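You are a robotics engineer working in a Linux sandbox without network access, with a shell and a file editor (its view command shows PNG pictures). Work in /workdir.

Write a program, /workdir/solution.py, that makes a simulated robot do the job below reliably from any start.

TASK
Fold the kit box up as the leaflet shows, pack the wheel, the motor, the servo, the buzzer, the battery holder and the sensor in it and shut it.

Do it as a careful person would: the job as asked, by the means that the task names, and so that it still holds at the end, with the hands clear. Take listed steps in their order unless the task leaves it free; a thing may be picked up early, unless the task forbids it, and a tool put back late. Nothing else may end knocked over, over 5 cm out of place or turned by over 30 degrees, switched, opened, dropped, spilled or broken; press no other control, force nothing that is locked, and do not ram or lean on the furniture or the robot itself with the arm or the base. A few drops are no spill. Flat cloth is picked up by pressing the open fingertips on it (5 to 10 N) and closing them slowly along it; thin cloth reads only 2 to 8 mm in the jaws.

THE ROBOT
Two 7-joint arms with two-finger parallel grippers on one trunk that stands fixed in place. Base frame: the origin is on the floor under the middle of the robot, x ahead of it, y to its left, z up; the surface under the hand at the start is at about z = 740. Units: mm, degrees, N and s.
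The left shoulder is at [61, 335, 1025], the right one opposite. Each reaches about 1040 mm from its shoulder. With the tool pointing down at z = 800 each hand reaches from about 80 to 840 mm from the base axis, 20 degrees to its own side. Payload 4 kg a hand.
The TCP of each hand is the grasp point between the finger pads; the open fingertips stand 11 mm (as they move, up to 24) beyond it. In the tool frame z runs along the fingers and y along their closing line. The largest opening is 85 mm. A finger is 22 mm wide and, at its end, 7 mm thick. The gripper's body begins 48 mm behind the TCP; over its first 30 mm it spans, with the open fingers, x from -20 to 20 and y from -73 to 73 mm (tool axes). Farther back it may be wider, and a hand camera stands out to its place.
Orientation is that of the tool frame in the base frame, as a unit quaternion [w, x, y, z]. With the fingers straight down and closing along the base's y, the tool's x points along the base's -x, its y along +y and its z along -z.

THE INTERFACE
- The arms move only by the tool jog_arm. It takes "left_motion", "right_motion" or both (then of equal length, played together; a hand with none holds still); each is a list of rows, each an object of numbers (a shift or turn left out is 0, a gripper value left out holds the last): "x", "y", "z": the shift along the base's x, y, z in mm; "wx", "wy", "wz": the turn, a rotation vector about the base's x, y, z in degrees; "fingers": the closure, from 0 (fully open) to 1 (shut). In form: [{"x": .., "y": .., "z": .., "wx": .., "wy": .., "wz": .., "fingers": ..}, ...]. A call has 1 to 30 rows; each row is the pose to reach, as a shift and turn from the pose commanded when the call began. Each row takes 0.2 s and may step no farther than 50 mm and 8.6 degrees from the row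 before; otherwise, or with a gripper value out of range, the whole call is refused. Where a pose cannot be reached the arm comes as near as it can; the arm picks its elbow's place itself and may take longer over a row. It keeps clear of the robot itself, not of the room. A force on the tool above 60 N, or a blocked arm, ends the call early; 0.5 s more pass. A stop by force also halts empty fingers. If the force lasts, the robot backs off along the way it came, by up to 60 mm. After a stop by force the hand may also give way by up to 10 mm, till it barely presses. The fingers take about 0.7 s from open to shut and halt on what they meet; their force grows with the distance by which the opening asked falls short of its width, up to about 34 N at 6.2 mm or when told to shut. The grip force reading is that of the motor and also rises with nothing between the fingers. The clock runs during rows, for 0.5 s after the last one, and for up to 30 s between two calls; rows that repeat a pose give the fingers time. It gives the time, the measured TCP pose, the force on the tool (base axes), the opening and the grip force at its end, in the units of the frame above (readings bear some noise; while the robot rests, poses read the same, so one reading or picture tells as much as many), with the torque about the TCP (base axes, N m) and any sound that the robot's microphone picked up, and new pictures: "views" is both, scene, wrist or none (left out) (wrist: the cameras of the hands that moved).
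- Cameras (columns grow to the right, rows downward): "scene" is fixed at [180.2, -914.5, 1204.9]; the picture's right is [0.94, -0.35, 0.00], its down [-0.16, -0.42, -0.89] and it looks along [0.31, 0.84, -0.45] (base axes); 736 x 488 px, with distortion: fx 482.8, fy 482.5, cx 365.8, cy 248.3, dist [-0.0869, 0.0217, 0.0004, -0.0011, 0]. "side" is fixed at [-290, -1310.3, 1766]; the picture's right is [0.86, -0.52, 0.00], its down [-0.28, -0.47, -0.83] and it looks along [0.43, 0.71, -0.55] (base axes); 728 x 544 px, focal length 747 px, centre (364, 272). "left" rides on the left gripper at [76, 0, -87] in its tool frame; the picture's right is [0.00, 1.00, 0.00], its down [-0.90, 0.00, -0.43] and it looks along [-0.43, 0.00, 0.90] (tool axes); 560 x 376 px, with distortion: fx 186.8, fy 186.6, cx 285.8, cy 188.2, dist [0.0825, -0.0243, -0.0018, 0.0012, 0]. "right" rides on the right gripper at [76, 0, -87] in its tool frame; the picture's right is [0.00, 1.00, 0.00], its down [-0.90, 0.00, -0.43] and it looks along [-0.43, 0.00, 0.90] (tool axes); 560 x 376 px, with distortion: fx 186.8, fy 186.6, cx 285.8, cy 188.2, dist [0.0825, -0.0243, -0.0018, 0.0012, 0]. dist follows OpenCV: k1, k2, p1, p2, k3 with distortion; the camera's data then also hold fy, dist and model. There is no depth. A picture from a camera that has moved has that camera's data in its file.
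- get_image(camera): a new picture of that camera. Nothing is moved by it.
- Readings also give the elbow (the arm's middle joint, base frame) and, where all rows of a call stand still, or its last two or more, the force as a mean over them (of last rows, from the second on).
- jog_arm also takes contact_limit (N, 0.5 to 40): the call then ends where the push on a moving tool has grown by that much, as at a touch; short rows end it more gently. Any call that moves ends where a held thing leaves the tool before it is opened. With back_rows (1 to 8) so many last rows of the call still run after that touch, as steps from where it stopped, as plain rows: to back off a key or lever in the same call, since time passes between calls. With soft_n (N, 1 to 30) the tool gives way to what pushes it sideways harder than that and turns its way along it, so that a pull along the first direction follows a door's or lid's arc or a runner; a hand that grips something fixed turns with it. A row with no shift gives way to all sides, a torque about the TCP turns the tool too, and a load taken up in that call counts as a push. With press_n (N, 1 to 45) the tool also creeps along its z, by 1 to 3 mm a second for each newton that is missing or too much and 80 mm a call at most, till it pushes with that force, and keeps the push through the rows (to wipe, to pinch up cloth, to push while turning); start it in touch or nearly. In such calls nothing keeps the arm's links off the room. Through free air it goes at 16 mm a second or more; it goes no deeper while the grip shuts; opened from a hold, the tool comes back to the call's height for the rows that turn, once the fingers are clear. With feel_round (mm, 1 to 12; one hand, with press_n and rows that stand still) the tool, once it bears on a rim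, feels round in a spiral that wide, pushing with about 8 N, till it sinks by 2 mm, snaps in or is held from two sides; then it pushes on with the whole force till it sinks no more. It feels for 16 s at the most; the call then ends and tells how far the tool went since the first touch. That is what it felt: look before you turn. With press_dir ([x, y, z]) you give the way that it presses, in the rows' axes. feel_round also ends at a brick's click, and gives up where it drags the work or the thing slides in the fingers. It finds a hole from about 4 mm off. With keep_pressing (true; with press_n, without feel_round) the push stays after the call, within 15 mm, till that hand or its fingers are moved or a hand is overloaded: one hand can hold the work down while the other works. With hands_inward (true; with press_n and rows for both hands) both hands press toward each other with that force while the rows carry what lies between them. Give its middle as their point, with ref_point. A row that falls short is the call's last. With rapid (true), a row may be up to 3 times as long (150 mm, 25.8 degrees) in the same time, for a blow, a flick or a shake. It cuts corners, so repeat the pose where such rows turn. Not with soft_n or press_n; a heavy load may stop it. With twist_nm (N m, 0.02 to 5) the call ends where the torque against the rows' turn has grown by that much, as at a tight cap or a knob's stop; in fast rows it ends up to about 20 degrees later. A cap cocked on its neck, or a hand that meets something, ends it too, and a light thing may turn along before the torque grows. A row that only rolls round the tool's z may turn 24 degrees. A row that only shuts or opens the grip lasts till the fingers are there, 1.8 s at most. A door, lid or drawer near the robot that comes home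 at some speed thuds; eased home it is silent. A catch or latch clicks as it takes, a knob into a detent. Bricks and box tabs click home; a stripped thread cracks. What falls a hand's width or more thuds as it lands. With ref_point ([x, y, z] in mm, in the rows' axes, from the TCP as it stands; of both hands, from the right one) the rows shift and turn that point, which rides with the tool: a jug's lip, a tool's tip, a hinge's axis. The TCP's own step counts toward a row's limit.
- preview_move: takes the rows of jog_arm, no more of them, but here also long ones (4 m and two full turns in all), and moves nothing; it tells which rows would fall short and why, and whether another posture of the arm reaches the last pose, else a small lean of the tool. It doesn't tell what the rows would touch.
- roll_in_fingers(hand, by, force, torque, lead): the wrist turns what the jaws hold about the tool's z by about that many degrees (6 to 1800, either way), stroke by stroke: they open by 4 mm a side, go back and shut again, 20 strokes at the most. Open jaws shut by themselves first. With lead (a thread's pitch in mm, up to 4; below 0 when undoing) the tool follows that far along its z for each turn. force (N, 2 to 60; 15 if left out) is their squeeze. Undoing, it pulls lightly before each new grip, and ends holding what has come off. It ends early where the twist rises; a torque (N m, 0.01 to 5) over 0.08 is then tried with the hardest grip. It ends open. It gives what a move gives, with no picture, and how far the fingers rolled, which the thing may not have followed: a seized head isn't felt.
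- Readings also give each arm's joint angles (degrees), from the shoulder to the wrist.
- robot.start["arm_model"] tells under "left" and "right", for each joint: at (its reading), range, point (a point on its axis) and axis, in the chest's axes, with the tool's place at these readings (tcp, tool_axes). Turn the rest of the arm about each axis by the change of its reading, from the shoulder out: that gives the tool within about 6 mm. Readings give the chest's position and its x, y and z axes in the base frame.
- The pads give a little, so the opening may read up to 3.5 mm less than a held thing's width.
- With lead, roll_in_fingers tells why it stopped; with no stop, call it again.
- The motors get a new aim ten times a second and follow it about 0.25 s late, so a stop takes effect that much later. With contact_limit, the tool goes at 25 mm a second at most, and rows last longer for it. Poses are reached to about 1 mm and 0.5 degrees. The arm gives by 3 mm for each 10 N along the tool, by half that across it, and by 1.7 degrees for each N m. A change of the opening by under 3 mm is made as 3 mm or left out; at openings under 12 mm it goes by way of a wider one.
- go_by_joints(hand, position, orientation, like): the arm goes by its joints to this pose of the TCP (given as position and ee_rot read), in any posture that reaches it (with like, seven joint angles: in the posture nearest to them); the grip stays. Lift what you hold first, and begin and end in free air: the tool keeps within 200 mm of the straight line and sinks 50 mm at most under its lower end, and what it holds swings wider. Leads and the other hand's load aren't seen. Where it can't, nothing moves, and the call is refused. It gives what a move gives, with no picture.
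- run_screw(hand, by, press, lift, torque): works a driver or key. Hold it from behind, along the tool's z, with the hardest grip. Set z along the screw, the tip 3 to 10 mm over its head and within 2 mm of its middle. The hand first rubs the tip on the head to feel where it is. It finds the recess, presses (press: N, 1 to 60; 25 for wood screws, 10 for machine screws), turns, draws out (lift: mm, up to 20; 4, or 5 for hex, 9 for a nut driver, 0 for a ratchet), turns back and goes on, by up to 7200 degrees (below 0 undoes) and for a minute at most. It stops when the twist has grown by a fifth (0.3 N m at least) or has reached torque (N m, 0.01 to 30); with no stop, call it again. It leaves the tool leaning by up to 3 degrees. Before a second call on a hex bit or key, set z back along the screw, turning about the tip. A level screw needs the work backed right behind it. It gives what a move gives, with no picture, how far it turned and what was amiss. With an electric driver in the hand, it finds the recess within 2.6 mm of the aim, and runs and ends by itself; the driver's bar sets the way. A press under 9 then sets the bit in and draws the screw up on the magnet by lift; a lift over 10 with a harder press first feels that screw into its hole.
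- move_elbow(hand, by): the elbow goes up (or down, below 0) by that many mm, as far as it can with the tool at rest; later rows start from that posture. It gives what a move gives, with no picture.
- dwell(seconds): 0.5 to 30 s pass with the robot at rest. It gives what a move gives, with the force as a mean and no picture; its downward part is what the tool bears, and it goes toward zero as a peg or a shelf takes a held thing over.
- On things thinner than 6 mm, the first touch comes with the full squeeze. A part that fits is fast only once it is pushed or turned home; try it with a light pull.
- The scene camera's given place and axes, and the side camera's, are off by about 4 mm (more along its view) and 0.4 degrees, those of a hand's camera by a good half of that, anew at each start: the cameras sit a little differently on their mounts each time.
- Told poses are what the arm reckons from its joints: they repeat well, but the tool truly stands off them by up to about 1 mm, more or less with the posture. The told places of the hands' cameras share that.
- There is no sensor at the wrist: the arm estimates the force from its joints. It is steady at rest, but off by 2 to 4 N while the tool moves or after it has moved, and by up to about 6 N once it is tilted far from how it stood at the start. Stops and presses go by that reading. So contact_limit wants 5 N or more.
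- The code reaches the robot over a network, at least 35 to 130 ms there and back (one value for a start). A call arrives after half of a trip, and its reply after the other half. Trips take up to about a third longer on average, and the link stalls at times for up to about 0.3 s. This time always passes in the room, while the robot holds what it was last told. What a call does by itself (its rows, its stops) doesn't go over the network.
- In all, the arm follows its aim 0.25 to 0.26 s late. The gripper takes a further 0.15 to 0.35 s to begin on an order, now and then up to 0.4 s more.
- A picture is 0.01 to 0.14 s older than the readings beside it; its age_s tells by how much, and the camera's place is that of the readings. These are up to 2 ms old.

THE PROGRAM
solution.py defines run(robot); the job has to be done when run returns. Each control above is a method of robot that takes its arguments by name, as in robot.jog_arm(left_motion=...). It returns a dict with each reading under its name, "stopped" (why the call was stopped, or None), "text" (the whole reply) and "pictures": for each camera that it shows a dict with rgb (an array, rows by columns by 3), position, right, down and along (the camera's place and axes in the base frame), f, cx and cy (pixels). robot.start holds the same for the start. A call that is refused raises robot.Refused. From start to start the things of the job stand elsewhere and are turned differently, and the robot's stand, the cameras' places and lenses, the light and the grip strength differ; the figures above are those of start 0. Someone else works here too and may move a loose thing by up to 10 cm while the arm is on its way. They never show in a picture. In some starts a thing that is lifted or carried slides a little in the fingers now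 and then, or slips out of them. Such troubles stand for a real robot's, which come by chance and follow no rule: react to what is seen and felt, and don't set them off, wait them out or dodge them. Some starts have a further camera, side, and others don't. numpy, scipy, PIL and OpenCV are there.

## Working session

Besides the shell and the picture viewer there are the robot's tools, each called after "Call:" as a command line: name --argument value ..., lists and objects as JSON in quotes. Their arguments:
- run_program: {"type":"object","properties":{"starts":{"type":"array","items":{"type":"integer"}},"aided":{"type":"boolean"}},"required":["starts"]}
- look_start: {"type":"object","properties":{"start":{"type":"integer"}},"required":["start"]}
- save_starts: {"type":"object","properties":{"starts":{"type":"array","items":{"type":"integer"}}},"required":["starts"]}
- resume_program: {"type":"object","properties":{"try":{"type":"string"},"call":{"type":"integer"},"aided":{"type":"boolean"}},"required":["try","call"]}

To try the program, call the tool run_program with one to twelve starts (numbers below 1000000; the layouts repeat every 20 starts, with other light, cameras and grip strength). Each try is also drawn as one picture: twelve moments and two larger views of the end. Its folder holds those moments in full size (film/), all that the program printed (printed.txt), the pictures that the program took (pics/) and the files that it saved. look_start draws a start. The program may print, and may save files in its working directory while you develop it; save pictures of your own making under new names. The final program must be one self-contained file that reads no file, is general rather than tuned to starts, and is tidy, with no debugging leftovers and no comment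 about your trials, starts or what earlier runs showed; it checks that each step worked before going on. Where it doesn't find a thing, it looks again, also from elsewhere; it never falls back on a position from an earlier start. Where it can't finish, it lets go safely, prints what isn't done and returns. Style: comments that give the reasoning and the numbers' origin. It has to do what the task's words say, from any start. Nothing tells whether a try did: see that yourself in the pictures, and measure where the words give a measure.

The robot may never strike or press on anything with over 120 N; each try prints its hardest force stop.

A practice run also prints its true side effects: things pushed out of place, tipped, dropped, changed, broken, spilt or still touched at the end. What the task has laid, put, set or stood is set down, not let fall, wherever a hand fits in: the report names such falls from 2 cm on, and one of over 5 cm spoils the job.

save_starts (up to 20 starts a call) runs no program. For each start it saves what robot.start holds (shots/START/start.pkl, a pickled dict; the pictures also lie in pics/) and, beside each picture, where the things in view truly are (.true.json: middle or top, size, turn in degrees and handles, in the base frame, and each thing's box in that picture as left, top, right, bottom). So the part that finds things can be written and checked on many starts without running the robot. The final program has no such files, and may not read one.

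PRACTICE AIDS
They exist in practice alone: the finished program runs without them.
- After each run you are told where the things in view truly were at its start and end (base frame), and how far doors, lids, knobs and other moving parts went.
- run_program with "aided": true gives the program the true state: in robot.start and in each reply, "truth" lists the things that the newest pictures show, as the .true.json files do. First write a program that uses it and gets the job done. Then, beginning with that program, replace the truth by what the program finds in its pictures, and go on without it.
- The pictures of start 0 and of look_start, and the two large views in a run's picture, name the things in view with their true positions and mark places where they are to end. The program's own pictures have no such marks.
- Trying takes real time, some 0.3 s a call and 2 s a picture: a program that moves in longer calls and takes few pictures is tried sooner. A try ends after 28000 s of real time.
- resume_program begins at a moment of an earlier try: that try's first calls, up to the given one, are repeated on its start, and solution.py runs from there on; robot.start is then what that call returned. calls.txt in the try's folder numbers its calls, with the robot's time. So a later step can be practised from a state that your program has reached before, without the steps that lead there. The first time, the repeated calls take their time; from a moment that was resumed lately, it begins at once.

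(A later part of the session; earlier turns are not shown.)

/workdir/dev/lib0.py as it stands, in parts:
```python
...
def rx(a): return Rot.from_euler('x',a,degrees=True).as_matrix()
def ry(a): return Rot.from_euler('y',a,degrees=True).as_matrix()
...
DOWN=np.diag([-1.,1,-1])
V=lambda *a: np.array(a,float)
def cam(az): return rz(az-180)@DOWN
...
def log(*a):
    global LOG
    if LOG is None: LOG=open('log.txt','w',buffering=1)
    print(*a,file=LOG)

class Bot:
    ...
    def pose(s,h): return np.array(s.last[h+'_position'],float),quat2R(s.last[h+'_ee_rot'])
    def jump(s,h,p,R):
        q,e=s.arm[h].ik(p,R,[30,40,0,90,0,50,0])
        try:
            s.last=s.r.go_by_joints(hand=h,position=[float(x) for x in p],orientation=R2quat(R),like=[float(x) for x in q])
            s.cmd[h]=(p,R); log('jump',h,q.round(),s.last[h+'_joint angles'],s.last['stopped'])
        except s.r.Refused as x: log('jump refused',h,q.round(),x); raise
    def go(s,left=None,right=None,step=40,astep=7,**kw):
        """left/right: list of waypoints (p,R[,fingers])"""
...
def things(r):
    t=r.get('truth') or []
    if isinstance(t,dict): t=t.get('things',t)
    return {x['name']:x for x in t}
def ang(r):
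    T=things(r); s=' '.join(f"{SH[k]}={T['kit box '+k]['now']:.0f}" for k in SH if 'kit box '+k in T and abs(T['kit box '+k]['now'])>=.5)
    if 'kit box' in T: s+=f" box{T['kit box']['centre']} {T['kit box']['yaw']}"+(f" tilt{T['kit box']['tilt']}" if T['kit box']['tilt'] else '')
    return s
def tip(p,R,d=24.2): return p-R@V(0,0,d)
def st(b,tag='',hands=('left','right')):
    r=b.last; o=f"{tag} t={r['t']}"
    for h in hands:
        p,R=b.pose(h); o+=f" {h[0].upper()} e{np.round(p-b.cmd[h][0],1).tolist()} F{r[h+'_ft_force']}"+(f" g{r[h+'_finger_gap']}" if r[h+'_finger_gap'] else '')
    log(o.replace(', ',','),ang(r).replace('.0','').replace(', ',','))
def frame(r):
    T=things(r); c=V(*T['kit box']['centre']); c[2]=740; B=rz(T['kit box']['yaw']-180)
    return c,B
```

View /workdir/runs/012_start17/film.png

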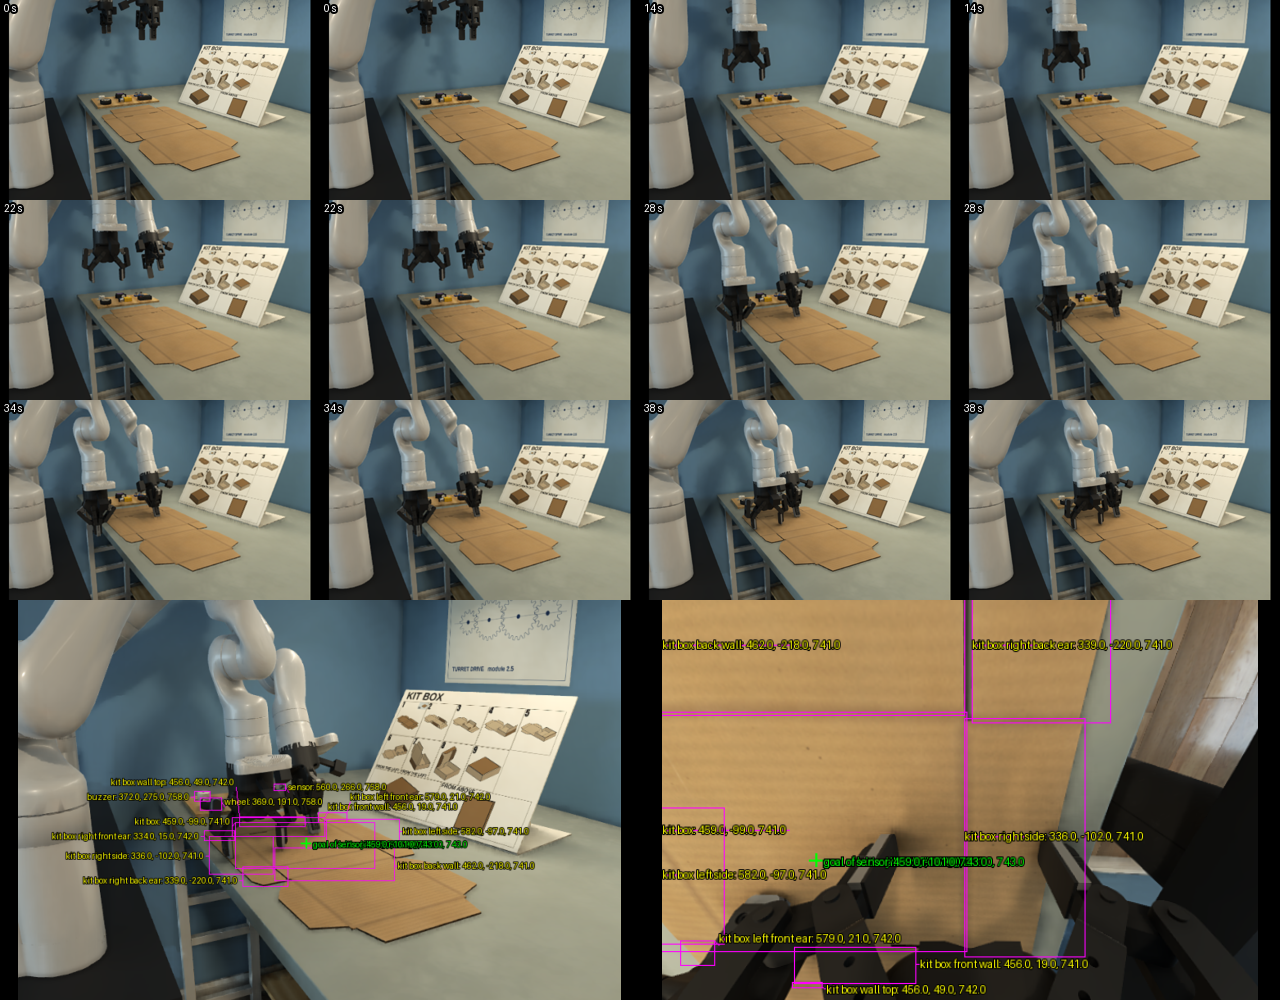

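```bash
cd /workdir; ls runs/012_start17 runs/012_start17/film; cat runs/012_start17/calls.txt | cut -c1-200; for r in 006_start4 007_start4 008_start4 009_start4 010_start17; do echo $r; grep -v '^jump' runs/$r/log.txt | head -24 | cut -c1-150; done
```

```text
runs/012_start17:
calls.txt
film
film.png
log.txt
pics
printed.txt
solution.py

runs/012_start17/film:
00_0s.png
01_0s.png
02_14s.png
03_14s.png
04_22s.png
05_22s.png
06_28s.png
07_28s.png
08_34s.png
09_34s.png
10_38s.png
11_38s.png
1 14.4 s go_by_joints
2 22.4 s go_by_joints
3 24.3 s jog_arm
4 26.0 s jog_arm
5 28.1 s jog_arm
6 29.0 s jog_arm
7 29.9 s jog_arm
8 30.9 s jog_arm
9 31.8 s jog_arm
10 32.8 s jog_arm
11 33.7 s jog_arm
12 34.6 s jog_arm
13 36.0 s jog_arm
14 37.3 s jog_arm
15 38.3 s jog_arm
006_start4
t: 3.7
left_position: [545.6, -27.1, 928.7]
left_ee_rot: [0.101, 0.597, 0.789, -0.104]
left_ft_force: [-0.1, 1.1, -0.9]
left_torque: [-0.17, -0.04, 0.01]
left_finger_gap: 0.0
left_finger_force: 17.1
left_joint angles: [2.3, 84.8, -118.3, 75.1, 90.8, 102.0, 175.5]
left_elbow: [479.0, 328.2, 1069.2]
left hand out of reach, approached as far as the arm can: row 12 (row 12: joint 7 at its end (1 is at the shoulder); short by 22.0 mm and 5.0 degrees)
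right_position: [361.4, -126.5, 935.3]
right_ee_rot: [0.0, 0.012, 1.0, 0.001]
right_ft_force: [-1.2, 1.3, -1.9]
right_torque: [-0.16, -0.22, -0.02]
right_finger_gap: 0.0
right_finger_force: 16.8
right_joint angles: [13.9, 17.1, -25.0, 110.5, 8.8, 54.1, 135.4]
right_elbow: [179.1, -307.0, 1428.1]
left joints allow a turn about the tool's z of: [0.0, -350.0]
right joints allow a turn about the tool's z of: [360.0, -110.0]
chest position: [0.1, -0.0, 1024.8]
chest axes: [[1.0, 0.0, 0.0], [0.0, 1.0, 0.0], [0.0, 0.0, 1.0]]
{'stopped': None, 't': 3.7, 'left_position': [545.6, -27.1, 928.7], 'left_ee_rot': [0.101, 0.597, 0.789, -0.104], 'left_ft_force': [-0.1, 1.1, -0.9], 
{'stopped': None, 'text': 'left hand would fall short: row 1 (row 1: joint 7 at its end (1 is at the shoulder); short by 42.0 mm and 1.0 degrees; anot
007_start4
press t=15.9 L e[1.6,-0.7,-7.1] F[-8.9,8.9,30.1] R e[-0.6,-0.4,0.7] F[-1.4,2.2,-1.0]  box[518,-139,741] 178
 t=17.0 L e[1.7,-0.8,-7.2] F[-9.8,9.8,33.0] R e[-0.5,-0.1,-0.1] F[0.8,1.4,-0.4]  box[519,-139,741] 178
pre3 t=19.0 L e[2.7,-1.6,-7.3] F[-8.5,9.3,33.6] R e[-2.3,-0.4,-0.4] F[-4.5,0.0,-0.2]  box[520,-140,741] 178
3 t=19.8 R e[-2.1,-0.7,-1.1] F[-3.9,-0.1,-3.4] RS=2 box[520,-140,741] 178
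6 t=20.5 R e[-2.3,-0.4,-0.9] F[-2.8,1.0,-4.2] RS=4 box[520,-140,741] 178
10 t=21.5 R e[-0.8,0.5,0.3] F[-1.8,-0.3,-1.6] RS=1 box[520,-140,741] 178
 t=22.6 L e[3.0,-1.9,-7.3] F[-7.9,8.7,33.4] R e[-0.3,-0.0,0.3] F[-0.7,1.4,0.1] RS=1 box[520,-140,741] 178
pre5 t=24.8 L e[3.9,-2.3,-7.1] F[-7.3,7.7,33.3] R e[-4.8,-0.6,-0.4] F[-8.1,3.2,1.1] RS=1 box[521,-141,741] 178
3 t=25.5 R e[-4.4,-0.7,-1.1] F[-7.8,1.8,-2.6] RS=3 box[521,-141,741] 178
6 t=26.3 R e[-4.5,-1.0,-1.5] F[-7.6,1.3,-3.5] RS=5 box[521,-141,741] 178
10 t=27.3 R e[-4.1,-1.2,-1.1] F[-8.0,2.2,-5.5] RS=9 box[522,-141,741] 178
20 t=28.4 R e[-0.2,0.4,0.7] F[0.2,1.9,-1.7]  box[522,-141,741] 178
40 t=30.0 R e[-0.5,0.3,0.3] F[-1.4,1.9,-3.3]  box[522,-141,741] 178
-120 t=31.0 R e[-0.5,0.0,0.3] F[-1.5,2.0,-1.2]  box[522,-141,741] 178
-105 t=31.9 R e[0.1,0.1,0.7] F[-2.5,0.0,-1.6]  box[522,-141,741] 178
-135 t=33.9 R e[-0.2,-0.2,-0.1] F[0.4,1.4,-1.8]  box[522,-141,741] 178
-96 t=35.2 R e[0.8,-0.1,0.3] F[-1.9,-0.1,-2.1]  box[522,-141,741] 178
-135 t=36.6 R e[0.6,0.2,0.1] F[1.0,1.1,-3.0]  box[522,-141,741] 178
-85 t=38.1 R e[1.2,-0.2,-0.3] F[-2.5,0.1,-2.7]  box[522,-141,741] 178
-135 t=39.7 R e[0.2,0.1,0.4] F[-1.0,1.6,-2.1]  box[522,-141,741] 178
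-70 t=41.7 R e[0.4,0.2,-0.7] F[-2.0,1.1,-2.0]  box[522,-141,741] 178
-135 t=43.6 R e[-0.2,0.1,0.5] F[-0.7,2.5,-1.9]  box[522,-141,741] 178
-60 t=45.8 R e[0.3,-0.2,-0.2] F[-1.3,1.1,-2.1]  box[522,-141,741] 178
-135 t=48.0 R e[0.1,-0.3,-0.2] F[0.4,1.1,-1.2]  box[522,-141,741] 178
008_start4
press t=16.7 L e[2.5,-1.8,-7.2] F[-11.8,11.0,41.3] R e[-1.1,-0.3,0.5] F[-0.6,2.5,-0.7]  box[520,-140,741] 178
 t=17.7 L e[2.5,-1.8,-7.2] F[-11.6,11.1,41.2] R e[-0.8,-0.0,0.3] F[-1.7,1.4,0.3]  box[520,-140,741] 178
pre9 t=19.2 L e[5.5,-3.2,-7.3] F[-6.9,7.1,38.7] R e[-6.9,-1.2,0.2] F[-10.7,0.8,0.1]  box[523,-142,741] 178
5 t=20.2 R e[-6.7,-1.3,-2.0] F[-9.9,0.4,-3.5] RS=2 box[523,-142,741] 178
10 t=21.2 R e[-6.6,-1.6,-2.1] F[-10.6,0.6,-3.6] RS=6 box[523,-142,741] 178
15 t=22.1 R e[-6.8,-1.5,-2.1] F[-10.4,-1.3,-4.0] RS=10 box[523,-142,741] 178
20 t=23.9 R e[-0.2,-0.2,0.6] F[-2.5,1.1,-2.2]  box[524,-142,741] 178
 t=25.0 L e[6.2,-3.6,-6.9] F[-6.7,7.2,40.9] R e[0.2,0.1,0.2] F[-1.6,3.0,-0.1]  box[524,-142,741] 178
pre13 t=26.7 L e[9.8,-4.7,-7.1] F[-1.9,5.5,39.8] R e[-10.1,-1.8,0.3] F[-17.0,1.2,3.4]  box[527,-144,741] 179
5 t=27.7 R e[-9.7,-2.3,-2.2] F[-16.2,0.8,-1.5] RS=1 box[528,-144,741] 179
10 t=28.7 R e[-9.6,-2.1,-2.8] F[-16.4,-0.7,-2.0] RS=4 box[528,-144,741] 179
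15 t=29.6 R e[-10.0,-2.2,-2.6] F[-15.8,-0.8,-3.8] RS=8 box[528,-144,741] 179
20 t=30.6 R e[-10.1,-2.2,-2.6] F[-16.1,0.8,-3.3] RS=12 box[528,-144,741] 179
30 t=31.8 R e[-11.2,-1.9,-3.2] F[-16.1,-1.6,-3.4] RS=18 box[528,-144,741] 179
40 t=32.9 R e[-9.0,-2.5,-1.4] F[-14.1,0.2,-1.2] RS=29 box[529,-144,741] 179
50 t=34.1 R e[-6.8,-1.8,-0.7] F[-13.3,-1.4,1.4] RS=39 box[529,-144,741] 179
-120 t=34.9 R e[-13.7,-1.7,2.2] F[-21.5,-0.6,9.3] RS=36 box[529,-144,741] 179
-105 t=36.0 R e[0.3,0.2,0.1] F[1.1,2.7,-0.1] RS=15 box[532,-144,741] 179
-135 t=37.1 R e[0.4,-0.3,0.5] F[-0.5,2.2,-1.5] RS=15 box[532,-144,741] 179
-96 t=38.5 R e[0.3,-0.4,0.3] F[-0.7,1.4,-1.1] RS=15 box[532,-144,741] 179
-135 t=39.9 R e[0.4,-0.5,0.7] F[-0.9,1.0,-2.5] RS=15 box[532,-144,741] 179
-85 t=41.6 R e[0.6,-0.5,0.0] F[-2.8,1.7,-2.0] RS=15 box[532,-144,741] 179
-135 t=43.2 R e[0.3,-0.7,0.3] F[-1.3,-0.1,-1.9] RS=15 box[532,-144,741] 179
-70 t=45.3 R e[0.7,-0.4,0.4] F[-3.3,0.3,-2.5] RS=15 box[532,-145,741] 179
009_start4
[ 450.         -261.2437631   968.85798381] [-9.54791801e-17  9.97446528e-01  6.51685143e-04]
[450.3, -11.3, 898.9] [-0.001, 0.706, 0.708, -0.003] 85.1
[450.2, -11.3, 898.9] [-0.001, 0.706, 0.708, -0.003] 42.8
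[450.2, -11.3, 898.9] [-0.001, 0.706, 0.708, -0.003] 0.0
[450.0, -11.7, 898.9] [-0.002, 1.0, 0.001, 0.0] 0.0
0.0 85.1 0.3
0.1 76.3 0.0
0.2 68.4 0.1
0.3 59.2 0.1
0.4 51.1 0.1
0.5 41.9 0.1
0.6 34.0 0.1
0.7 25.2 0.0
0.8 17.3 0.2
0.9 8.5 0.1
1.0 0.0 15.8
010_start17
 t=20.3 L e[-0.4,-0.2,0.1] F[2.2,0.7,-1.0] R e[-0.2,-0.2,-0.3] F[1.3,-0.4,2.6]  box[458,-98,741] -179
pre t=21.9 L e[12.7,4.0,4.8] F[18.3,0.7,-0.6] R e[-10.4,-2.0,-0.4] F[-18.1,2.1,6.3] LS=1 box[459,-98,743] -178 tilt1
5 t=22.8 L e[12.6,4.3,4.4] F[19.4,2.5,0.0] R e[-10.8,-3.1,-2.9] F[-16.7,-0.4,-0.6] LS=2 RS=1 box[459,-99,745] -177 tilt1
10 t=23.7 L e[13.2,5.1,4.6] F[20.9,1.3,-0.3] R e[-11.1,-2.8,-2.6] F[-17.6,-1.2,-1.0] LS=4 RS=3 box[459,-98,749] -177 tilt1
15 t=24.7 L e[13.6,4.6,5.5] F[19.4,2.3,-1.9] R e[-12.0,-3.3,-3.0] F[-18.3,-0.7,-0.9] LS=6 RS=5 box[459,-98,751] -177 tilt1
20 t=25.6 L e[14.7,5.0,5.8] F[20.3,1.0,-0.8] R e[-12.4,-3.2,-2.8] F[-18.6,-0.1,-1.2] LS=12 RS=10 box[460,-98,751] -177 tilt1
30 t=26.9 L e[-0.5,0.1,0.2] F[1.3,1.3,-0.3] R e[0.3,0.4,0.5] F[-0.7,-1.7,-0.3]  box[468,-97,742] -178
40 t=28.1 L e[0.3,0.4,0.3] F[1.8,1.8,-1.6] R e[0.4,-0.3,-0.4] F[-0.6,-0.5,0.2]  box[468,-97,742] -178
50 t=29.2 L e[-0.2,-0.0,0.2] F[1.1,0.7,0.7] R e[-0.0,0.0,0.0] F[-0.4,-0.1,0.4]  box[468,-97,742] -178
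60 t=30.4 L e[-0.4,-0.2,-0.3] F[1.7,0.1,1.6] R e[0.1,0.3,-0.1] F[-0.5,0.1,0.9]  box[468,-97,742] -178
70 t=31.5 L e[-0.2,-0.2,-0.3] F[2.5,0.1,-0.5] R e[-0.1,-0.3,0.2] F[-1.1,0.0,0.8]  box[468,-97,742] -178
slide t=32.6 L e[0.5,-0.5,0.2] F[2.0,0.1,0.9] R e[0.1,-0.4,0.2] F[-0.1,-0.3,2.6]  box[468,-97,742] -178
90 t=33.6 L e[-0.0,-0.2,0.6] F[2.3,-3.3,-0.4] R e[-0.0,0.1,0.0] F[-1.5,-1.0,1.3]  box[468,-97,742] -178
 rel t=34.7 L e[-0.0,0.4,-0.7] F[0.9,1.5,0.4] R e[-0.1,0.2,-0.3] F[1.6,0.0,1.1]  box[468,-97,742] -178
100 t=36.4 L e[-0.3,-0.1,-0.0] F[4.2,0.1,-0.1] R e[0.2,-0.0,0.1] F[-1.1,-0.2,0.3]  box[468,-97,742] -178
 rel t=37.5 L e[-0.6,0.3,-0.8] F[1.6,0.0,-1.0] R e[0.3,-0.4,0.0] F[2.4,-0.5,2.1]  box[468,-97,742] -178
105 t=39.3 L e[-0.6,-0.5,-0.2] F[1.9,2.7,-0.4] R e[-0.2,0.0,0.1] F[-1.3,-0.6,1.0]  box[468,-97,742] -178
 rel t=40.6 L e[-0.7,0.2,-1.0] F[0.8,-1.1,-1.1] R e[-0.5,-0.1,-0.3] F[2.0,0.4,1.2]  box[468,-97,742] -178
105 t=42.4 L e[-0.4,-0.5,-0.4] F[1.7,2.0,-2.0] R e[-0.0,-0.3,0.0] F[-0.1,-0.7,2.0]  box[468,-97,742] -178
 rel t=43.9 L e[-0.5,-0.2,-0.4] F[1.2,0.7,-2.0] R e[-0.2,-0.2,0.0] F[0.1,-0.1,1.2]  box[468,-97,742] -178
110 t=45.9 L e[-0.6,-0.3,0.7] F[2.3,0.0,-1.3] R e[-0.1,-0.1,-0.3] F[-0.5,-1.3,0.6]  box[468,-97,742] -178
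hold t=51.4 L e[-0.3,-0.1,0.2] F[2.4,-0.3,-1.4] R e[-0.3,-0.2,-0.4] F[-0.5,-1.3,0.8]  box[468,-97,742] -178
 rel t=52.9 L e[-0.4,-0.3,-0.6] F[1.8,1.0,-0.2] R e[-0.3,-0.2,-0.2] F[1.7,0.6,0.7]  box[468,-97,742] -178
110 t=55.0 L e[-0.3,0.3,-0.1] F[0.5,1.0,-1.8] R e[0.0,-0.3,0.2] F[-0.7,0.0,2.7]  box[468,-97,742] -178
```

```bash
cd /workdir; cat > dev/e5.py <<'EOF'
Z=V(0,0,1)
def unit(v): return v/np.linalg.norm(v)
def hold(b,h,P,R,force,f=1,jump=False,want=V(0,0,0)):
    d=24.2 if f==1 else 11.1
    if jump: b.jump(h,tip(P+Z*150,R,d),R)
    b.go(**{h:[(tip(P+Z*80,R,d),R,f),(tip(P+Z*8,R,d),R,f)]})
    kw=dict(press_n=force,keep_pressing=True,press_dir=[0,0,-1])
    b.go(**{h:[(b.cmd[h][0],R)]*6},**kw); st(b,'hold',(h,))
    for i in range(2):
        F=V(*b.last[h+'_ft_force'])-want; F[2]=0
        b.go(**{h:[(b.cmd[h][0]+F*.4,R)]*3},**kw); st(b,'hold',(h,))
def trial(b,mode,pre,z0,beta,steps,wait=0,follow=0):
    h='right'
    c,B=frame(b.last); W=lambda x,y,z: c+B@V(-x,y,z); n=B@V(-1,0,0)
    Rf=lambda be: B@ry(-be)@cam(-90 if mode!='x' else 180)
    R=Rf(beta)
    if mode=='y':
        s=np.sign(R[:,1]@n); lead=V(0,s*42.5,11.1); t=7; f=0
    elif mode=='o':
        s=np.sign(R[:,1]@n); lead=V(0,-s*7,24.2); t=14; f=1
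    else: lead=V(-11,0,24.2); t=22; f=1
    up=max(0,t*np.sin(np.radians(beta)))
    P=lambda x,z,R=R: W(x,-20,z+up)-R@lead
    if np.linalg.norm(b.cmd[h][1]-R)>.5:
        b.go(right=[(b.cmd[h][0]+Z*50+n*20,b.cmd[h][1]),(P(180,60),R,f)])
    b.go(right=[(P(158,12),R,f),(P(153,z0),R,f)])
    def T():
        p,Rm=b.pose(h); q=B.T@(p+Rm@lead-c); F=B.T@V(*b.last[h+'_ft_force'])
        a=things(b.last).get('kit box right side',{}).get('now',-9)
        return f"({-q[0]:.1f},{q[2]:.1f}|{-F[0]:.0f},{F[2]:.0f}|{a:.0f})"
    log(f"{mode} pre{pre} z{z0} b{beta} f{follow}: "+T()); o=''
    for k in (.5,1):
        b.go(right=[(P(148.5-pre*k,z0),R)],step=4); o+=T()
    for z in steps:
        a=np.arcsin(z/52.5); R1=Rf(beta-follow*np.degrees(a))
        b.go(right=[(P(96+52.5*np.cos(a)-pre,z+z0,R1),R1)],step=4); o+=T()
    for i in range(wait):
        b.go(right=[b.cmd[h]]*10); o+='w'+T()
    log('   ',o,ang(b.last))
    b.go(right=[(P(160,max(12,steps[-1])),R)],step=8)
def run(robot):
    b=Bot(robot)
    c,B=frame(b.last); W=lambda x,y,z: c+B@V(x,y,z)
    b.jump('right',tip(W(-160,-20,150),B@DOWN),B@DOWN)
    hold(b,'left',W(20,40,3),B@rx(-30)@cam(0),35,jump=True,want=V(4,0,0))
    R=B@DOWN; p=tip(W(-170,-20,0),R)
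    b.go(right=[(p+Z*20,R,1),(p+Z*2,R,1)])
    for d in (0,2,4,6,9):
        b.go(right=[(p-Z*d,R)]*2); log('sink',d,(b.pose('right')[0]-p).round(2),b.last['right_ft_force'])
    b.go(right=[(p+Z*12,R,1)])
    trial(b,'x',7,0,0,[4,8],wait=3)
    trial(b,'x',7,0,0,[4,8,12,16,20])
    trial(b,'x',7,0,-8,[4,8,12,16,20])
    trial(b,'x',7,0,-3,[4,8,12,16,20],follow=1)
    trial(b,'x',7,-3,0,[4,8,12,16,20])
    trial(b,'o',7,0,0,[4,8,12,16,20])
    trial(b,'o',7,0,-10,[4,8,12,16,20])
    trial(b,'y',7,-1,3,[4,8,12,16,20])
    trial(b,'y',7,-2,8,[4,8,12,16,20])
EOF
./mk dev/lib0.py dev/e5.py
```

```text
(no output)
```

Call:
run_program --starts '[4]' --aided true

```text
start 4: the program ran to its end; ended at 114 s after 95 calls; force stops 0; side effects: kit box is still touched; picture: runs/013_start4/film.png
truly, at the start (base frame, mm): kit box middle [517.0, -138.0, 741.0], turned 178.0 degrees; wheel middle [622.0, 239.0, 758.0], turned -112.0 degrees; kit box inside top [517.0, -140.0, 743.0], turned 178.0 degrees; motor middle [536.0, 271.0, 760.0], turned -20.0 degrees; servo middle [507.0, 198.0, 759.0], turned -25.0 degrees; buzzer middle [591.0, 161.0, 758.0], turned -27.0 degrees; battery holder middle [446.0, 307.0, 758.0], turned -24.0 degrees; sensor middle [417.0, 232.0, 758.0], turned -19.0 degrees; goods board middle [513.0, 237.0, 744.0], turned -112.0 degrees; kit box right side middle [394.0, -134.0, 741.0], turned to 0.0 degrees (shut 90.0, open 0.0); kit box right front ear middle [398.0, -17.0, 741.0], turned to -0.0 degrees (shut 90.0, open 0.0); kit box front wall middle [521.0, -20.0, 741.0], turned to -0.0 degrees (shut 90.0, open 0.0); kit box wall top middle [522.0, 10.0, 741.0], turned to -0.0 degrees (shut 90.0, open 0.0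); kit box inner wall middle [523.0, 40.0, 741.0], turned to -0.0 degrees (shut 90.0, open 0.0); kit box right back ear middle [391.0, -252.0, 741.0], turned to 0.0 degrees (shut 90.0, open 0.0); kit box back wall middle [514.0, -256.0, 741.0], turned to -0.0 degrees (shut 90.0, open 0.0)
truly, at the end (base frame, mm): kit box middle [522.0, -140.0, 741.0], turned 180.0 degrees; wheel middle [622.0, 239.0, 758.0], turned -112.0 degrees; kit box inside top [522.0, -141.0, 743.0], turned 180.0 degrees; motor middle [536.0, 271.0, 760.0], turned -20.0 degrees; servo middle [507.0, 198.0, 759.0], turned -25.0 degrees; buzzer middle [591.0, 161.0, 758.0], turned -27.0 degrees; battery holder middle [446.0, 307.0, 758.0], turned -24.0 degrees; sensor middle [417.0, 232.0, 758.0], turned -19.0 degrees; kit box right side middle [399.0, -139.0, 745.0], turned to 6.9 degrees (shut 90.0, open 0.0); kit box front wall middle [523.0, -21.0, 742.0], turned to 0.0 degrees (shut 90.0, open 0.0); kit box wall top middle [523.0, 9.0, 742.0], turned to -0.0 degrees (shut 90.0, open 0.0); kit box right back ear middle [398.0, -256.0, 745.0], turned to 0.1 degrees (shut 90.0, open 0.0); kit box left side middle [645.0, -141.0, 741.0], turned to 0.1 degrees (shut 90.0, open 0.0); kit box left front ear middle [646.0, -23.0, 742.0], turned to 0.0 degrees (shut 90.0, open 0.0); kit box inner wall middle [523.0, 38.0, 742.0], turned to -0.0 degrees (shut 90.0, open 0.0); kit box right front ear middle [400.0, -21.0, 745.0], turned to 0.1 degrees (shut 90.0, open 0.0)
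truly, parts that move: kit box right side turns from 90 (shut) to 0 (open) degrees: 0 at the start, 0 to 24.6 on the way, 6.9 at the end; kit box right front ear turns from 90 (shut) to 0 (open) degrees: -0 at the start, -0 to 0.1 on the way, 0.1 at the end; kit box front wall turns from 90 (shut) to 0 (open) degrees: -0 at the start, -0 to -0 on the way, 0 at the end; kit box wall top turns from 90 (shut) to 0 (open) degrees: -0 at the start, -0 to -0 on the way, -0 at the end; kit box inner wall turns from 90 (shut) to 0 (open) degrees: -0 at the start, -0 to -0 on the way, -0 at the end; kit box right back ear turns from 90 (shut) to 0 (open) degrees: 0 at the start, 0 to 0.1 on the way, 0.1 at the end; kit box back wall turns from 90 (shut) to 0 (open) degrees: -0 at the start, -0 to -0 on the way, 0 at the end; kit box right lid wing turns from 90 (shut) to 0 (open) degrees: 0 at the start, 0 to 0 on the way, 0 at the end
```

```bash
cd /workdir; ./lg 400
```

```text
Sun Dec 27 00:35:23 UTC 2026
runs/013_start4
jump right [ 31.  15.  -0. 116.   0.  49. 147.] [30.3, 15.1, -0.7, 116.2, 0.5, 48.8, 146.9] None
jump left [ 28.  41.  -0.  79. -35.  51.  -6.] [27.7, 41.5, -1.1, 78.7, -34.3, 50.8, -6.5] None
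hold t=15.6 L e[1.4,-0.8,-7.8] F[-8.7,9.9,32.6]  box[518,-139,741] 178
hold t=16.7 L e[6.3,-4.4,-7.9] F[-2.3,4.0,33.7]  box[518,-139,741] 178
hold t=17.9 L e[8.7,-5.9,-7.9] F[1.1,-0.4,33.5]  box[518,-139,741] 178
sink 0 [-0.71 -0.05  0.4 ] [-0.7, 0.5, -1.1]
sink 2 [-0.41 -0.45 -0.2 ] [-1.8, 0.3, 1.5]
sink 4 [-0.41 -0.45 -0.3 ] [-2.2, -1.0, 8.4]
sink 6 [-0.41 -0.45 -0.3 ] [-2.5, -1.3, 10.9]
sink 9 [-0.41 -0.45 -0.3 ] [-3.6, -2.2, 18.5]
x pre7 z0 b0 f0: (153.7,0.1|2,-1|0)
    (148.8,0.0|8,2|0)(148.8,-0.1|11,3|0)(148.6,2.0|11,-2|2)(148.0,6.4|10,-5|7)w(147.9,6.4|10,-5|7)w(147.8,6.4|10,-5|7)w(147.7,6.4|10,-5|7) RS=7 box[519.0, -139.0, 741.0] 178.0
x pre7 z0 b0 f0: (153.2,-0.4|3,-1|0)
    (149.2,0.3|7,0|0)(149.2,0.1|12,3|0)(149.2,2.3|12,-2|3)(148.7,6.0|11,-5|7)(147.9,9.9|10,-4|11)(147.1,13.1|12,-5|14)(138.2,19.9|1,-3|0)  box[519.0, -139.0, 741.0] 179.0
x pre7 z0 b-8 f0: (153.4,-0.2|2,1|0)
    (149.4,0.3|8,0|0)(149.3,0.2|12,1|0)(149.0,2.2|11,-3|2)(148.9,5.7|12,-4|6)(148.3,10.2|12,-5|11)(147.1,13.9|13,-5|15)(137.3,20.2|2,-1|0)  box[520.0, -139.0, 741.0] 179.0
x pre7 z0 b-3 f1: (152.9,-0.1|2,0|0)
    (150.0,0.0|7,-2|0)(149.9,-0.0|12,0|0)(149.7,2.4|12,-1|3)(149.3,7.5|13,-2|8)(148.6,10.8|11,-2|11)(138.6,16.7|1,-2|0)(138.1,21.0|1,0|0)  box[520.0, -139.0, 741.0] 179.0
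x pre7 z-3 b0 f0: (153.5,-0.2|5,8|0)
    (149.4,-0.1|11,8|0)(149.4,-0.1|16,10|0)(149.3,-0.0|14,0|0)(149.1,2.6|12,-3|3)(148.3,6.2|12,-3|7)(147.5,9.6|12,-3|11)(146.4,13.6|13,-5|16) RS=16 box[521.0, -140.0, 741.0] 179.0
o pre7 z0 b0 f0: (152.7,-0.4|1,0|0)
    (147.8,-0.0|9,2|0)(147.4,-0.1|12,1|0)(147.1,2.3|12,-1|3)(146.7,5.8|12,-2|7)(145.8,10.3|12,-4|12)(145.0,13.9|13,-4|16)(143.3,18.5|13,-3|21) RS=21 box[521.0, -140.0, 741.0] 179.0
o pre7 z0 b-10 f0: (152.3,-0.4|2,-1|3)
    (148.1,-0.1|9,-1|3)(147.8,0.0|15,0|3)(147.5,2.7|13,-1|6)(147.2,6.4|15,-4|10)(145.9,10.3|14,-2|15)(144.1,14.4|13,-3|20)(142.4,18.7|13,-2|25) RS=25 box[521.0, -140.0, 741.0] 179.0
y pre7 z-1 b3 f0: (152.5,-0.2|1,2|0)
    (145.6,2.1|6,6|-0)(142.9,2.4|7,6|-0)(140.7,3.5|0,-2|1)(140.6,6.9|-0,-2|5)(139.1,11.7|1,-3|5)(138.1,14.5|2,-2|5)(136.5,19.0|1,-2|5) RS=5 box[521.0, -140.0, 741.0] 179.0
y pre7 z-2 b8 f0: (152.8,0.3|2,6|5)
    (147.6,0.3|8,4|5)(147.3,0.2|14,3|5)(147.1,2.1|13,-1|7)(146.7,5.3|13,-2|10)(145.6,9.8|13,-2|15)(144.2,13.9|14,-2|20)(143.2,17.5|13,-2|24) RS=24 box[522.0, -140.0, 741.0] 180.0
```

```bash
cd /workdir; cat > dev/lib1.py <<'EOF'
from scipy.spatial import cKDTree
Z=V(0,0,1)
def unit(v): return v/np.linalg.norm(v)
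def sind(a): return np.sin(np.radians(a))
def cosd(a): return np.cos(np.radians(a))
def _box(x0,x1,y0,y1,z0,z1,d=8):
    g=[np.linspace(a,b,max(2,int(np.ceil(abs(b-a)/d))+1)) for a,b in((x0,x1),(y0,y1),(z0,z1))]
    P=np.stack(np.meshgrid(*g,indexing='ij'),-1); m=np.ones(P.shape[:3],bool); m[1:-1,1:-1,1:-1]=False
    return P[m]
def _cyl(r,z0,z1,d=10):
    a=np.linspace(0,2*np.pi,int(2*np.pi*r/d),endpoint=False)
    return np.array([[r*np.cos(t),r*np.sin(t),z] for z in np.arange(z0,z1+1,d) for t in a])
def hand_pts(f):
    g=42.5*(1-f); tz=11.1+13.1*np.sqrt(f); w=63+12*(1-f)
    P=[_box(-19.5,19.5,-w,w,-78,-62),_cyl(38,-140,-65),_cyl(46,-330,-140),_box(-56,-32,-20,20,-121,-83),_box(37,98,-25,25,-115,-82),_box(37,85,-45,45,-170,-140)]
    for s in(-1,1):
        P.append(_box(-11,11,s*g,s*(g+7),tz-6,tz,5)); P.append(_box(-11,11,s*g,s*(g+13),tz-36,tz-6,5))
        for t in np.linspace(0,1,8):
            z=(tz-42)*(1-t)-62*t; P.append(_box(-13.5-4*t,13.5+4*t,s*g*(1-t),s*((g+28)*(1-t)+w*t),z,z+.1))
    return np.vstack(P)
_HP={}
def HP(f):
    k=round(f*4)/4
    if k not in _HP: P=hand_pts(k); _HP[k]=(P,cKDTree(P))
    return _HP[k]
def hand_gap(a,b):
    P=(HP(a[2])[0]@a[1].T+a[0]-b[0])@b[1]
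    return min(99,HP(b[2])[1].query(P,distance_upper_bound=100)[0].min())
class Abort(Exception): pass
_go=Bot.go
def go(s,left=None,right=None,allow=False,**kw):
    if not hasattr(s,'f'): s.f={h:float(np.clip(1-s.last[h+'_finger_gap']/85,0,1)) for h in('left','right')}
    cur={h:(*s.cmd[h],s.f[h]) for h in s.cmd}; W={h:w for h,w in(('left',left),('right',right)) if w}; m=99
    for i in range(len(next(iter(W.values())))):
        nx=dict(cur)
        for h in W: w=W[h][i]; nx[h]=(w[0],w[1],w[2] if len(w)>2 else cur[h][2])
        k=int(max(np.linalg.norm(nx[h][0]-cur[h][0])/25+np.degrees(Rot.from_matrix(nx[h][1]@cur[h][1].T).magnitude())/10 for h in W))+1
        for j in range(1,k+1):
            I=[(cur[h][0]+(nx[h][0]-cur[h][0])*j/k,Rot.from_rotvec(Rot.from_matrix(nx[h][1]@cur[h][1].T).as_rotvec()*j/k).as_matrix()@cur[h][1],min(nx[h][2],cur[h][2])) for h in cur]
            m=min(m,hand_gap(*I))
        cur=nx
    if m<25: log('  hands gap',round(m))
    if m<8: raise Abort('hands too close')
    s.f={h:cur[h][2] for h in cur}
    r=_go(s,left=left,right=right,**kw)
    if r['stopped'] and not allow and 'contact_limit' not in kw: raise Abort('stopped')
    return r
Bot.go=go
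def tipz(f): return 24.2 if f==1 else 11.1
def hold(b,h,P,R,force,f=1,jump=False,want=V(0,0,0),high=80):
    d=tipz(f)
    if jump: b.jump(h,tip(P+Z*150,R,d),R)
    b.go(**{h:[(tip(P+Z*high,R,d),R,f),(tip(P+Z*8,R,d),R,f)]})
    b.go(**{h:[(b.cmd[h][0],R)]*6},press_n=force,keep_pressing=True,press_dir=[0,0,-1])
    bias(b,h,force,want); bias(b,h,force,want)
def bias(b,h,force,want):
    F=V(*b.last[h+'_ft_force'])-want; F[2]=0
    b.go(**{h:[(b.cmd[h][0]+F*.45,b.cmd[h][1])]*3},press_n=force,keep_pressing=True,press_dir=[0,0,-1]); st(b,'hold',(h,))
def rake(A,Bp,n,cam_out,beta=0):
    x0=n if cam_out else -n
    y=unit(A-Bp); y=y*np.sign(y@np.cross(-Z,x0))
    z=-(cosd(beta)*Z+sind(beta)*n); z=unit(z-y*(y@z)); x=np.cross(y,z)
    R=np.c_[x,y,z]
    return (A+Bp)/2-R@V(-11 if cam_out else 11,0,11.1),R,0
def main(f):
    def run(robot):
        b=Bot(robot)
        try: f(b)
        except Abort as e: log('ABORT',e)
    return run
EOF
cat > dev/e6.py <<'EOF'
def side(b,s,over,first=False):
    h='right'; R_=(h,)
    c,B=frame(b.last); W=lambda x,y,z: c+B@V(s*x,y,z); n=B@V(s,0,0)
    g=lambda xa,za,xb,zb: rake(W(xa,26,za),W(xb,-66,zb),n,s<0)
    E=148.5; pre=7
    b.go(right=[g(E+5,90,E+10,90),g(E+5,8,E+10,8)]); 
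    b.go(right=[g(E+4,-.5,E+9,-.5),g(E-pre,-.5,E-pre+5,-.5)],step=5); st(b,'pre')
    b.go(right=[g(E-pre,9,E-pre+5,-.5)],step=3); st(b,'liftA',R_)
    b.go(right=[g(E-pre,9,E-pre,-.5),g(E-pre+5,9,E-pre,-.5)],step=1.5); st(b,'toB',R_)
    b.go(right=[g(E-pre+5,-.5,E-pre,-.5),g(E-pre,-.5,E-pre,-.5)],step=3); st(b,'both',R_)
    for a in [15,25,35,50,70,90]:
        r=np.radians(a); x=96+52.5*np.cos(r)+1.5*np.sin(r); z=1.5+52.5*np.sin(r)-1.5*np.cos(r)
        m=np.interp(a,[10,35,50,90],[7,8,11,14]); p=np.interp(a,[10,25,50,90],[7,7,4,3])
        b.go(right=[g(x-p,z-m,x-p,z-m)],step=4); st(b,a,R_)
    for a,t in over:
        r=np.radians(a-90); x=96+1.5/np.cos(r)-38.5*np.tan(r)-3
        b.go(right=[g(x,40,x,40)],step=8)
        if t: b.go(right=[b.cmd[h]]*int(t*5))
        st(b,(a,t),R_)
        b.go(right=[g(122,40,122,40)],step=15); st(b,' rel',R_)
    b.go(right=[g(135,120,135,120)])
@main
def run(b):
    c,B=frame(b.last); W=lambda x,y,z: c+B@V(x,y,z)
    b.jump('right',tip(W(-160,-20,200),B@DOWN),B@DOWN)
    hold(b,'left',W(0,40,3),B@rx(-30)@cam(0),35,jump=True,want=B@V(4,0,0))
    side(b,-1,[(90,0),(90,2),(90,6),(90,20),(100,0),(100,6),(105,6)])
    b.go(right=[(tip(W(x,-140,120),B@DOWN),B@DOWN) for x in(-150,160)])
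    bias(b,'left',35,B@V(-4,0,0));bias(b,'left',35,B@V(-4,0,0))
    side(b,1,[(105,0),(110,0),(110,4)])
EOF
./mk dev/lib0.py dev/lib1.py dev/e6.py
cat > /tmp/t.py <<'EOF'
exec(open('/workdir/solution.py').read())
for hc in (0,90,180):
  H=(tip(V(0,40,3),rx(-30)@cam(hc)),rx(-30)@cam(hc),1)
  for s in(-1,1):
    print(hc,s,[round(hand_gap(H,rake(V(s*x,26,z),V(s*x,-66,z),V(s,0,0),s<0))) for x,z in((150,120),(150,0),(120,30),(96,40),(75,40))], 'low',(HP(1)[0]@H[1].T+H[0])[:,2].min())
EOF
python3 /tmp/t.py
```

```text
0 -1 [99, 90, 60, 39, 25] low -0.5
0 1 [66, 50, 22, 17, 17] low -0.5
90 -1 [98, 79, 52, 33, 17] low -2.5
90 1 [92, 59, 42, 33, 17] low -2.5
180 -1 [66, 50, 22, 17, 17] low -0.5
180 1 [99, 50, 31, 32, 25] low -0.5
```

Call:
run_program --starts '[4]' --aided true

```text
start 4: the program ran to its end; ended at 132 s after 62 calls; force stops 0; side effects: kit box is still touched; picture: runs/014_start4/film.png
truly, at the start (base frame, mm): kit box middle [517.0, -138.0, 741.0], turned 178.0 degrees; wheel middle [622.0, 239.0, 758.0], turned -112.0 degrees; kit box inside top [517.0, -140.0, 743.0], turned 178.0 degrees; motor middle [536.0, 271.0, 760.0], turned -20.0 degrees; servo middle [507.0, 198.0, 759.0], turned -25.0 degrees; buzzer middle [591.0, 161.0, 758.0], turned -27.0 degrees; battery holder middle [446.0, 307.0, 758.0], turned -24.0 degrees; sensor middle [417.0, 232.0, 758.0], turned -19.0 degrees; goods board middle [513.0, 237.0, 744.0], turned -112.0 degrees; kit box right side middle [394.0, -134.0, 741.0], turned to 0.0 degrees (shut 90.0, open 0.0); kit box right front ear middle [398.0, -17.0, 741.0], turned to -0.0 degrees (shut 90.0, open 0.0); kit box front wall middle [521.0, -20.0, 741.0], turned to -0.0 degrees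 (shut 90.0, open 0.0); kit box wall top middle [522.0, 10.0, 741.0], turned to -0.0 degrees (shut 90.0, open 0.0); kit box inner wall middle [523.0, 40.0, 741.0], turned to -0.0 degrees (shut 90.0, open 0.0); kit box right back ear middle [391.0, -252.0, 741.0], turned to 0.0 degrees (shut 90.0, open 0.0); kit box back wall middle [514.0, -256.0, 741.0], turned to -0.0 degrees (shut 90.0, open 0.0)
truly, at the end (base frame, mm): kit box middle [518.0, -139.0, 741.0], turned 178.0 degrees; wheel middle [622.0, 239.0, 758.0], turned -112.0 degrees; kit box inside top [518.0, -141.0, 743.0], turned 178.0 degrees; motor middle [536.0, 271.0, 760.0], turned -20.0 degrees; servo middle [507.0, 198.0, 759.0], turned -25.0 degrees; buzzer middle [591.0, 161.0, 758.0], turned -27.0 degrees; battery holder middle [446.0, 307.0, 758.0], turned -24.0 degrees; sensor middle [417.0, 232.0, 758.0], turned -19.0 degrees; kit box front wall middle [522.0, -21.0, 742.0], turned to 0.0 degrees (shut 90.0, open 0.0); kit box wall top middle [523.0, 9.0, 742.0], turned to -0.0 degrees (shut 90.0, open 0.0); kit box left side middle [626.0, -143.0, 765.0], turned to 63.8 degrees (shut 90.0, open 0.0); kit box right side middle [409.0, -135.0, 765.0], turned to 61.3 degrees (shut 90.0, open 0.0); kit box right front ear middle [413.0, -18.0, 765.0], turned to 0.0 degrees (shut 90.0, open 0.0); kit box inner wall middle [524.0, 38.0, 742.0], turned to -0.0 degrees (shut 90.0, open 0.0); kit box left front ear middle [630.0, -26.0, 765.0], turned to 0.0 degrees (shut 90.0, open 0.0); box leaflet middle [799.0, -187.0, 873.0], turned -95.0 degrees
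truly, parts that move: kit box right side turns from 90 (shut) to 0 (open) degrees: 0 at the start, 0 to 105.3 on the way, 61.3 at the end; kit box right front ear turns from 90 (shut) to 0 (open) degrees: -0 at the start, -0 to -0 on the way, 0 at the end; kit box front wall turns from 90 (shut) to 0 (open) degrees: -0 at the start, -0 to -0 on the way, 0 at the end; kit box wall top turns from 90 (shut) to 0 (open) degrees: -0 at the start, -0 to -0 on the way, -0 at the end; kit box inner wall turns from 90 (shut) to 0 (open) degrees: -0 at the start, -0 to -0 on the way, -0 at the end; kit box right back ear turns from 90 (shut) to 0 (open) degrees: 0 at the start, 0 to 0 on the way, 0 at the end; kit box back wall turns from 90 (shut) to 0 (open) degrees: -0 at the start, -0 to -0 on the way, 0 at the end; kit box right lid wing turns from 90 (shut) to 0 (open) degrees: 0 at the start, 0 to 0 on the way, 0 at the end
```

```bash
cd /workdir; ./lg 170
```

```text
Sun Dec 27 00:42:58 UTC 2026
runs/014_start4
jump right [ 31.  11.  -0. 111.   0.  58. 147.] [28.8, 10.7, -2.2, 111.0, 0.5, 58.3, 146.8] None
jump left [ 29.  39.  -0.  83. -36.  49.  -5.] [28.5, 39.6, -1.1, 82.7, -35.4, 49.0, -5.5] None
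hold t=15.9 L e[6.5,-5.4,-7.8] F[0.2,1.1,32.5]  box[518,-139,741] 178
hold t=17.1 L e[8.1,-5.9,-7.9] F[0.9,1.1,35.2]  box[518,-139,741] 178
pre t=20.7 L e[8.1,-5.9,-7.9] F[1.0,1.0,34.9] R e[-6.6,-0.1,0.4] F[-12.1,1.9,1.7] g85.1  box[518,-139,741] 178
liftA t=21.6 R e[-6.2,0.4,-0.3] F[-10.4,2.5,-1.8] g85.1 RS=8 box[518,-139,741] 178
toB t=23.0 R e[-5.7,-0.5,-0.2] F[-10.4,3.3,1.0] g85.7 RS=8 box[518,-139,741] 178
both t=24.3 R e[-6.7,-0.5,0.0] F[-10.4,3.6,2.1] g85.1 RS=8 box[519,-139,741] 178
15 t=25.2 R e[-7.2,-0.6,-1.9] F[-10.8,0.5,-3.1] g85.1 RS=13 box[519,-139,741] 178
25 t=26.4 R e[-7.6,-0.8,-2.0] F[-12.1,2.3,-4.4] g85.1 RS=22 box[519,-139,741] 178
35 t=27.6 R e[-6.3,-0.7,-1.4] F[-11.5,1.1,-2.4] g85.1 RS=32 box[519,-139,741] 178
50 t=28.8 R e[-7.2,-0.8,-0.4] F[-14.5,1.0,3.9] g85.7 RS=44 box[519,-139,741] 178
70 t=30.3 R e[-3.1,-0.2,0.8] F[-7.6,2.0,2.3] g85.1 RS=70 box[519,-139,741] 178
90 t=31.9 R e[-3.3,0.3,0.3] F[-6.7,1.1,-0.8] g85.1 RS=89 box[519,-139,741] 178
(90,0) t=32.7 R e[-3.2,0.3,0.3] F[-6.6,1.2,-0.9] g85.1 RS=90 box[519,-139,741] 178
 rel t=33.7 R e[-0.5,-0.3,-0.1] F[-1.6,0.1,-2.1] g85.1 RS=62 box[519,-139,741] 178
(90,2) t=37.7 R e[-1.8,0.1,1.1] F[-5.5,2.4,0.6] g85.1 RS=91 box[519,-139,741] 178
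 rel t=38.7 R e[-0.4,0.0,0.0] F[-0.7,1.3,-0.8] g85.1 RS=62 box[519,-139,741] 178
(90,6) t=47.0 R e[-2.3,0.6,1.0] F[-5.1,2.8,-0.2] g85.1 RS=90 box[519,-139,741] 178
 rel t=47.9 R e[-0.5,-0.2,0.2] F[-0.8,0.6,-1.4] g85.1 RS=61 box[519,-139,741] 178
(90,20) t=72.6 R e[-1.9,0.0,0.7] F[-5.4,1.0,-0.3] g85.1 RS=91 box[519,-139,741] 178
 rel t=73.5 R e[-0.2,0.0,0.2] F[-0.9,1.9,-1.7] g85.1 RS=62 box[519,-139,741] 178
(100,0) t=75.1 R e[-1.7,0.5,0.1] F[-6.9,1.7,1.3] g85.1 RS=101 box[519,-139,741] 178
 rel t=76.3 R e[-0.6,0.1,0.3] F[-1.5,2.3,-1.6] g85.1 RS=62 box[519,-139,741] 178
(100,6) t=84.7 R e[-1.8,0.1,0.1] F[-6.2,0.7,-1.6] g85.1 RS=100 box[519,-139,741] 178
 rel t=85.9 R e[-0.1,0.3,0.5] F[0.8,2.5,-1.0] g85.1 RS=62 box[519,-139,741] 178
(105,6) t=94.3 R e[-2.2,0.2,-0.2] F[-7.4,3.0,-1.8] g85.1 RS=105 box[519,-139,741] 178
 rel t=95.5 R e[0.0,-0.4,0.5] F[0.8,1.7,-0.2] g85.1 RS=62 box[519,-139,741] 178
hold t=101.4 L e[5.8,-5.9,-7.9] F[-0.9,0.8,35.6] RS=61 box[519,-139,741] 178
hold t=102.5 L e[4.6,-6.3,-7.9] F[-3.7,1.4,35.3] RS=61 box[519,-139,741] 178
pre t=106.3 L e[4.7,-6.3,-7.9] F[-3.6,1.3,35.4] R e[6.2,-0.4,2.6] F[9.3,3.5,-0.8] g85.1 LS=3 RS=61 box[519,-139,741] 178
liftA t=107.2 R e[5.5,0.0,0.5] F[9.0,3.4,-3.6] g85.1 LS=10 RS=61 box[519,-139,741] 178
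toB t=108.6 R e[5.1,-1.0,1.4] F[5.7,1.2,-2.1] g84.8 LS=11 RS=61 box[518,-139,741] 178
both t=109.8 R e[5.6,-2.0,1.4] F[10.2,-0.2,-2.6] g84.8 LS=11 RS=61 box[518,-139,741] 178
15 t=110.8 R e[5.8,-1.9,0.5] F[10.1,-0.4,-4.2] g84.8 LS=18 RS=61 box[518,-139,741] 178
25 t=112.0 R e[4.9,-1.9,1.1] F[7.7,-0.1,-3.9] g84.8 LS=28 RS=61 box[518,-139,741] 178
35 t=113.1 R e[3.8,-2.0,0.8] F[6.7,-0.9,-2.8] g84.8 LS=37 RS=61 box[518,-139,741] 178
50 t=114.3 R e[4.1,-2.1,1.4] F[5.4,-0.6,-1.4] g84.8 LS=49 RS=61 box[518,-139,741] 178
70 t=115.9 R e[3.4,-1.7,2.7] F[4.0,-0.5,0.7] g85.1 LS=69 RS=61 box[518,-139,741] 178
  hands gap 23
90 t=117.5 R e[2.6,-0.9,1.3] F[3.3,2.8,0.6] g85.1 LS=90 RS=61 box[518,-139,741] 178
  hands gap 23
(105,0) t=118.5 R e[2.1,-1.0,0.5] F[5.5,1.3,-0.7] g85.1 LS=105 RS=61 box[518,-139,741] 178
  hands gap 23
 rel t=119.6 R e[-0.5,0.2,-0.5] F[-0.2,1.1,-3.7] g85.1 LS=62 RS=61 box[518,-139,741] 178
  hands gap 23
(110,0) t=121.4 R e[1.7,-0.5,-0.2] F[6.3,0.8,-2.3] g85.1 LS=111 RS=61 box[518,-139,741] 178
  hands gap 23
 rel t=122.6 R e[-0.6,-0.2,-0.7] F[0.1,0.1,-2.4] g85.1 LS=62 RS=61 box[518,-139,741] 178
  hands gap 23
  hands gap 23
(110,4) t=129.2 R e[0.9,-0.4,0.3] F[3.0,0.2,-0.8] g85.1 LS=112 RS=61 box[518,-139,741] 178
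  hands gap 23
 rel t=130.6 R e[-0.7,0.3,-0.5] F[-2.3,0.2,-0.3] g85.1 LS=64 RS=61 box[518,-139,741] 178
```

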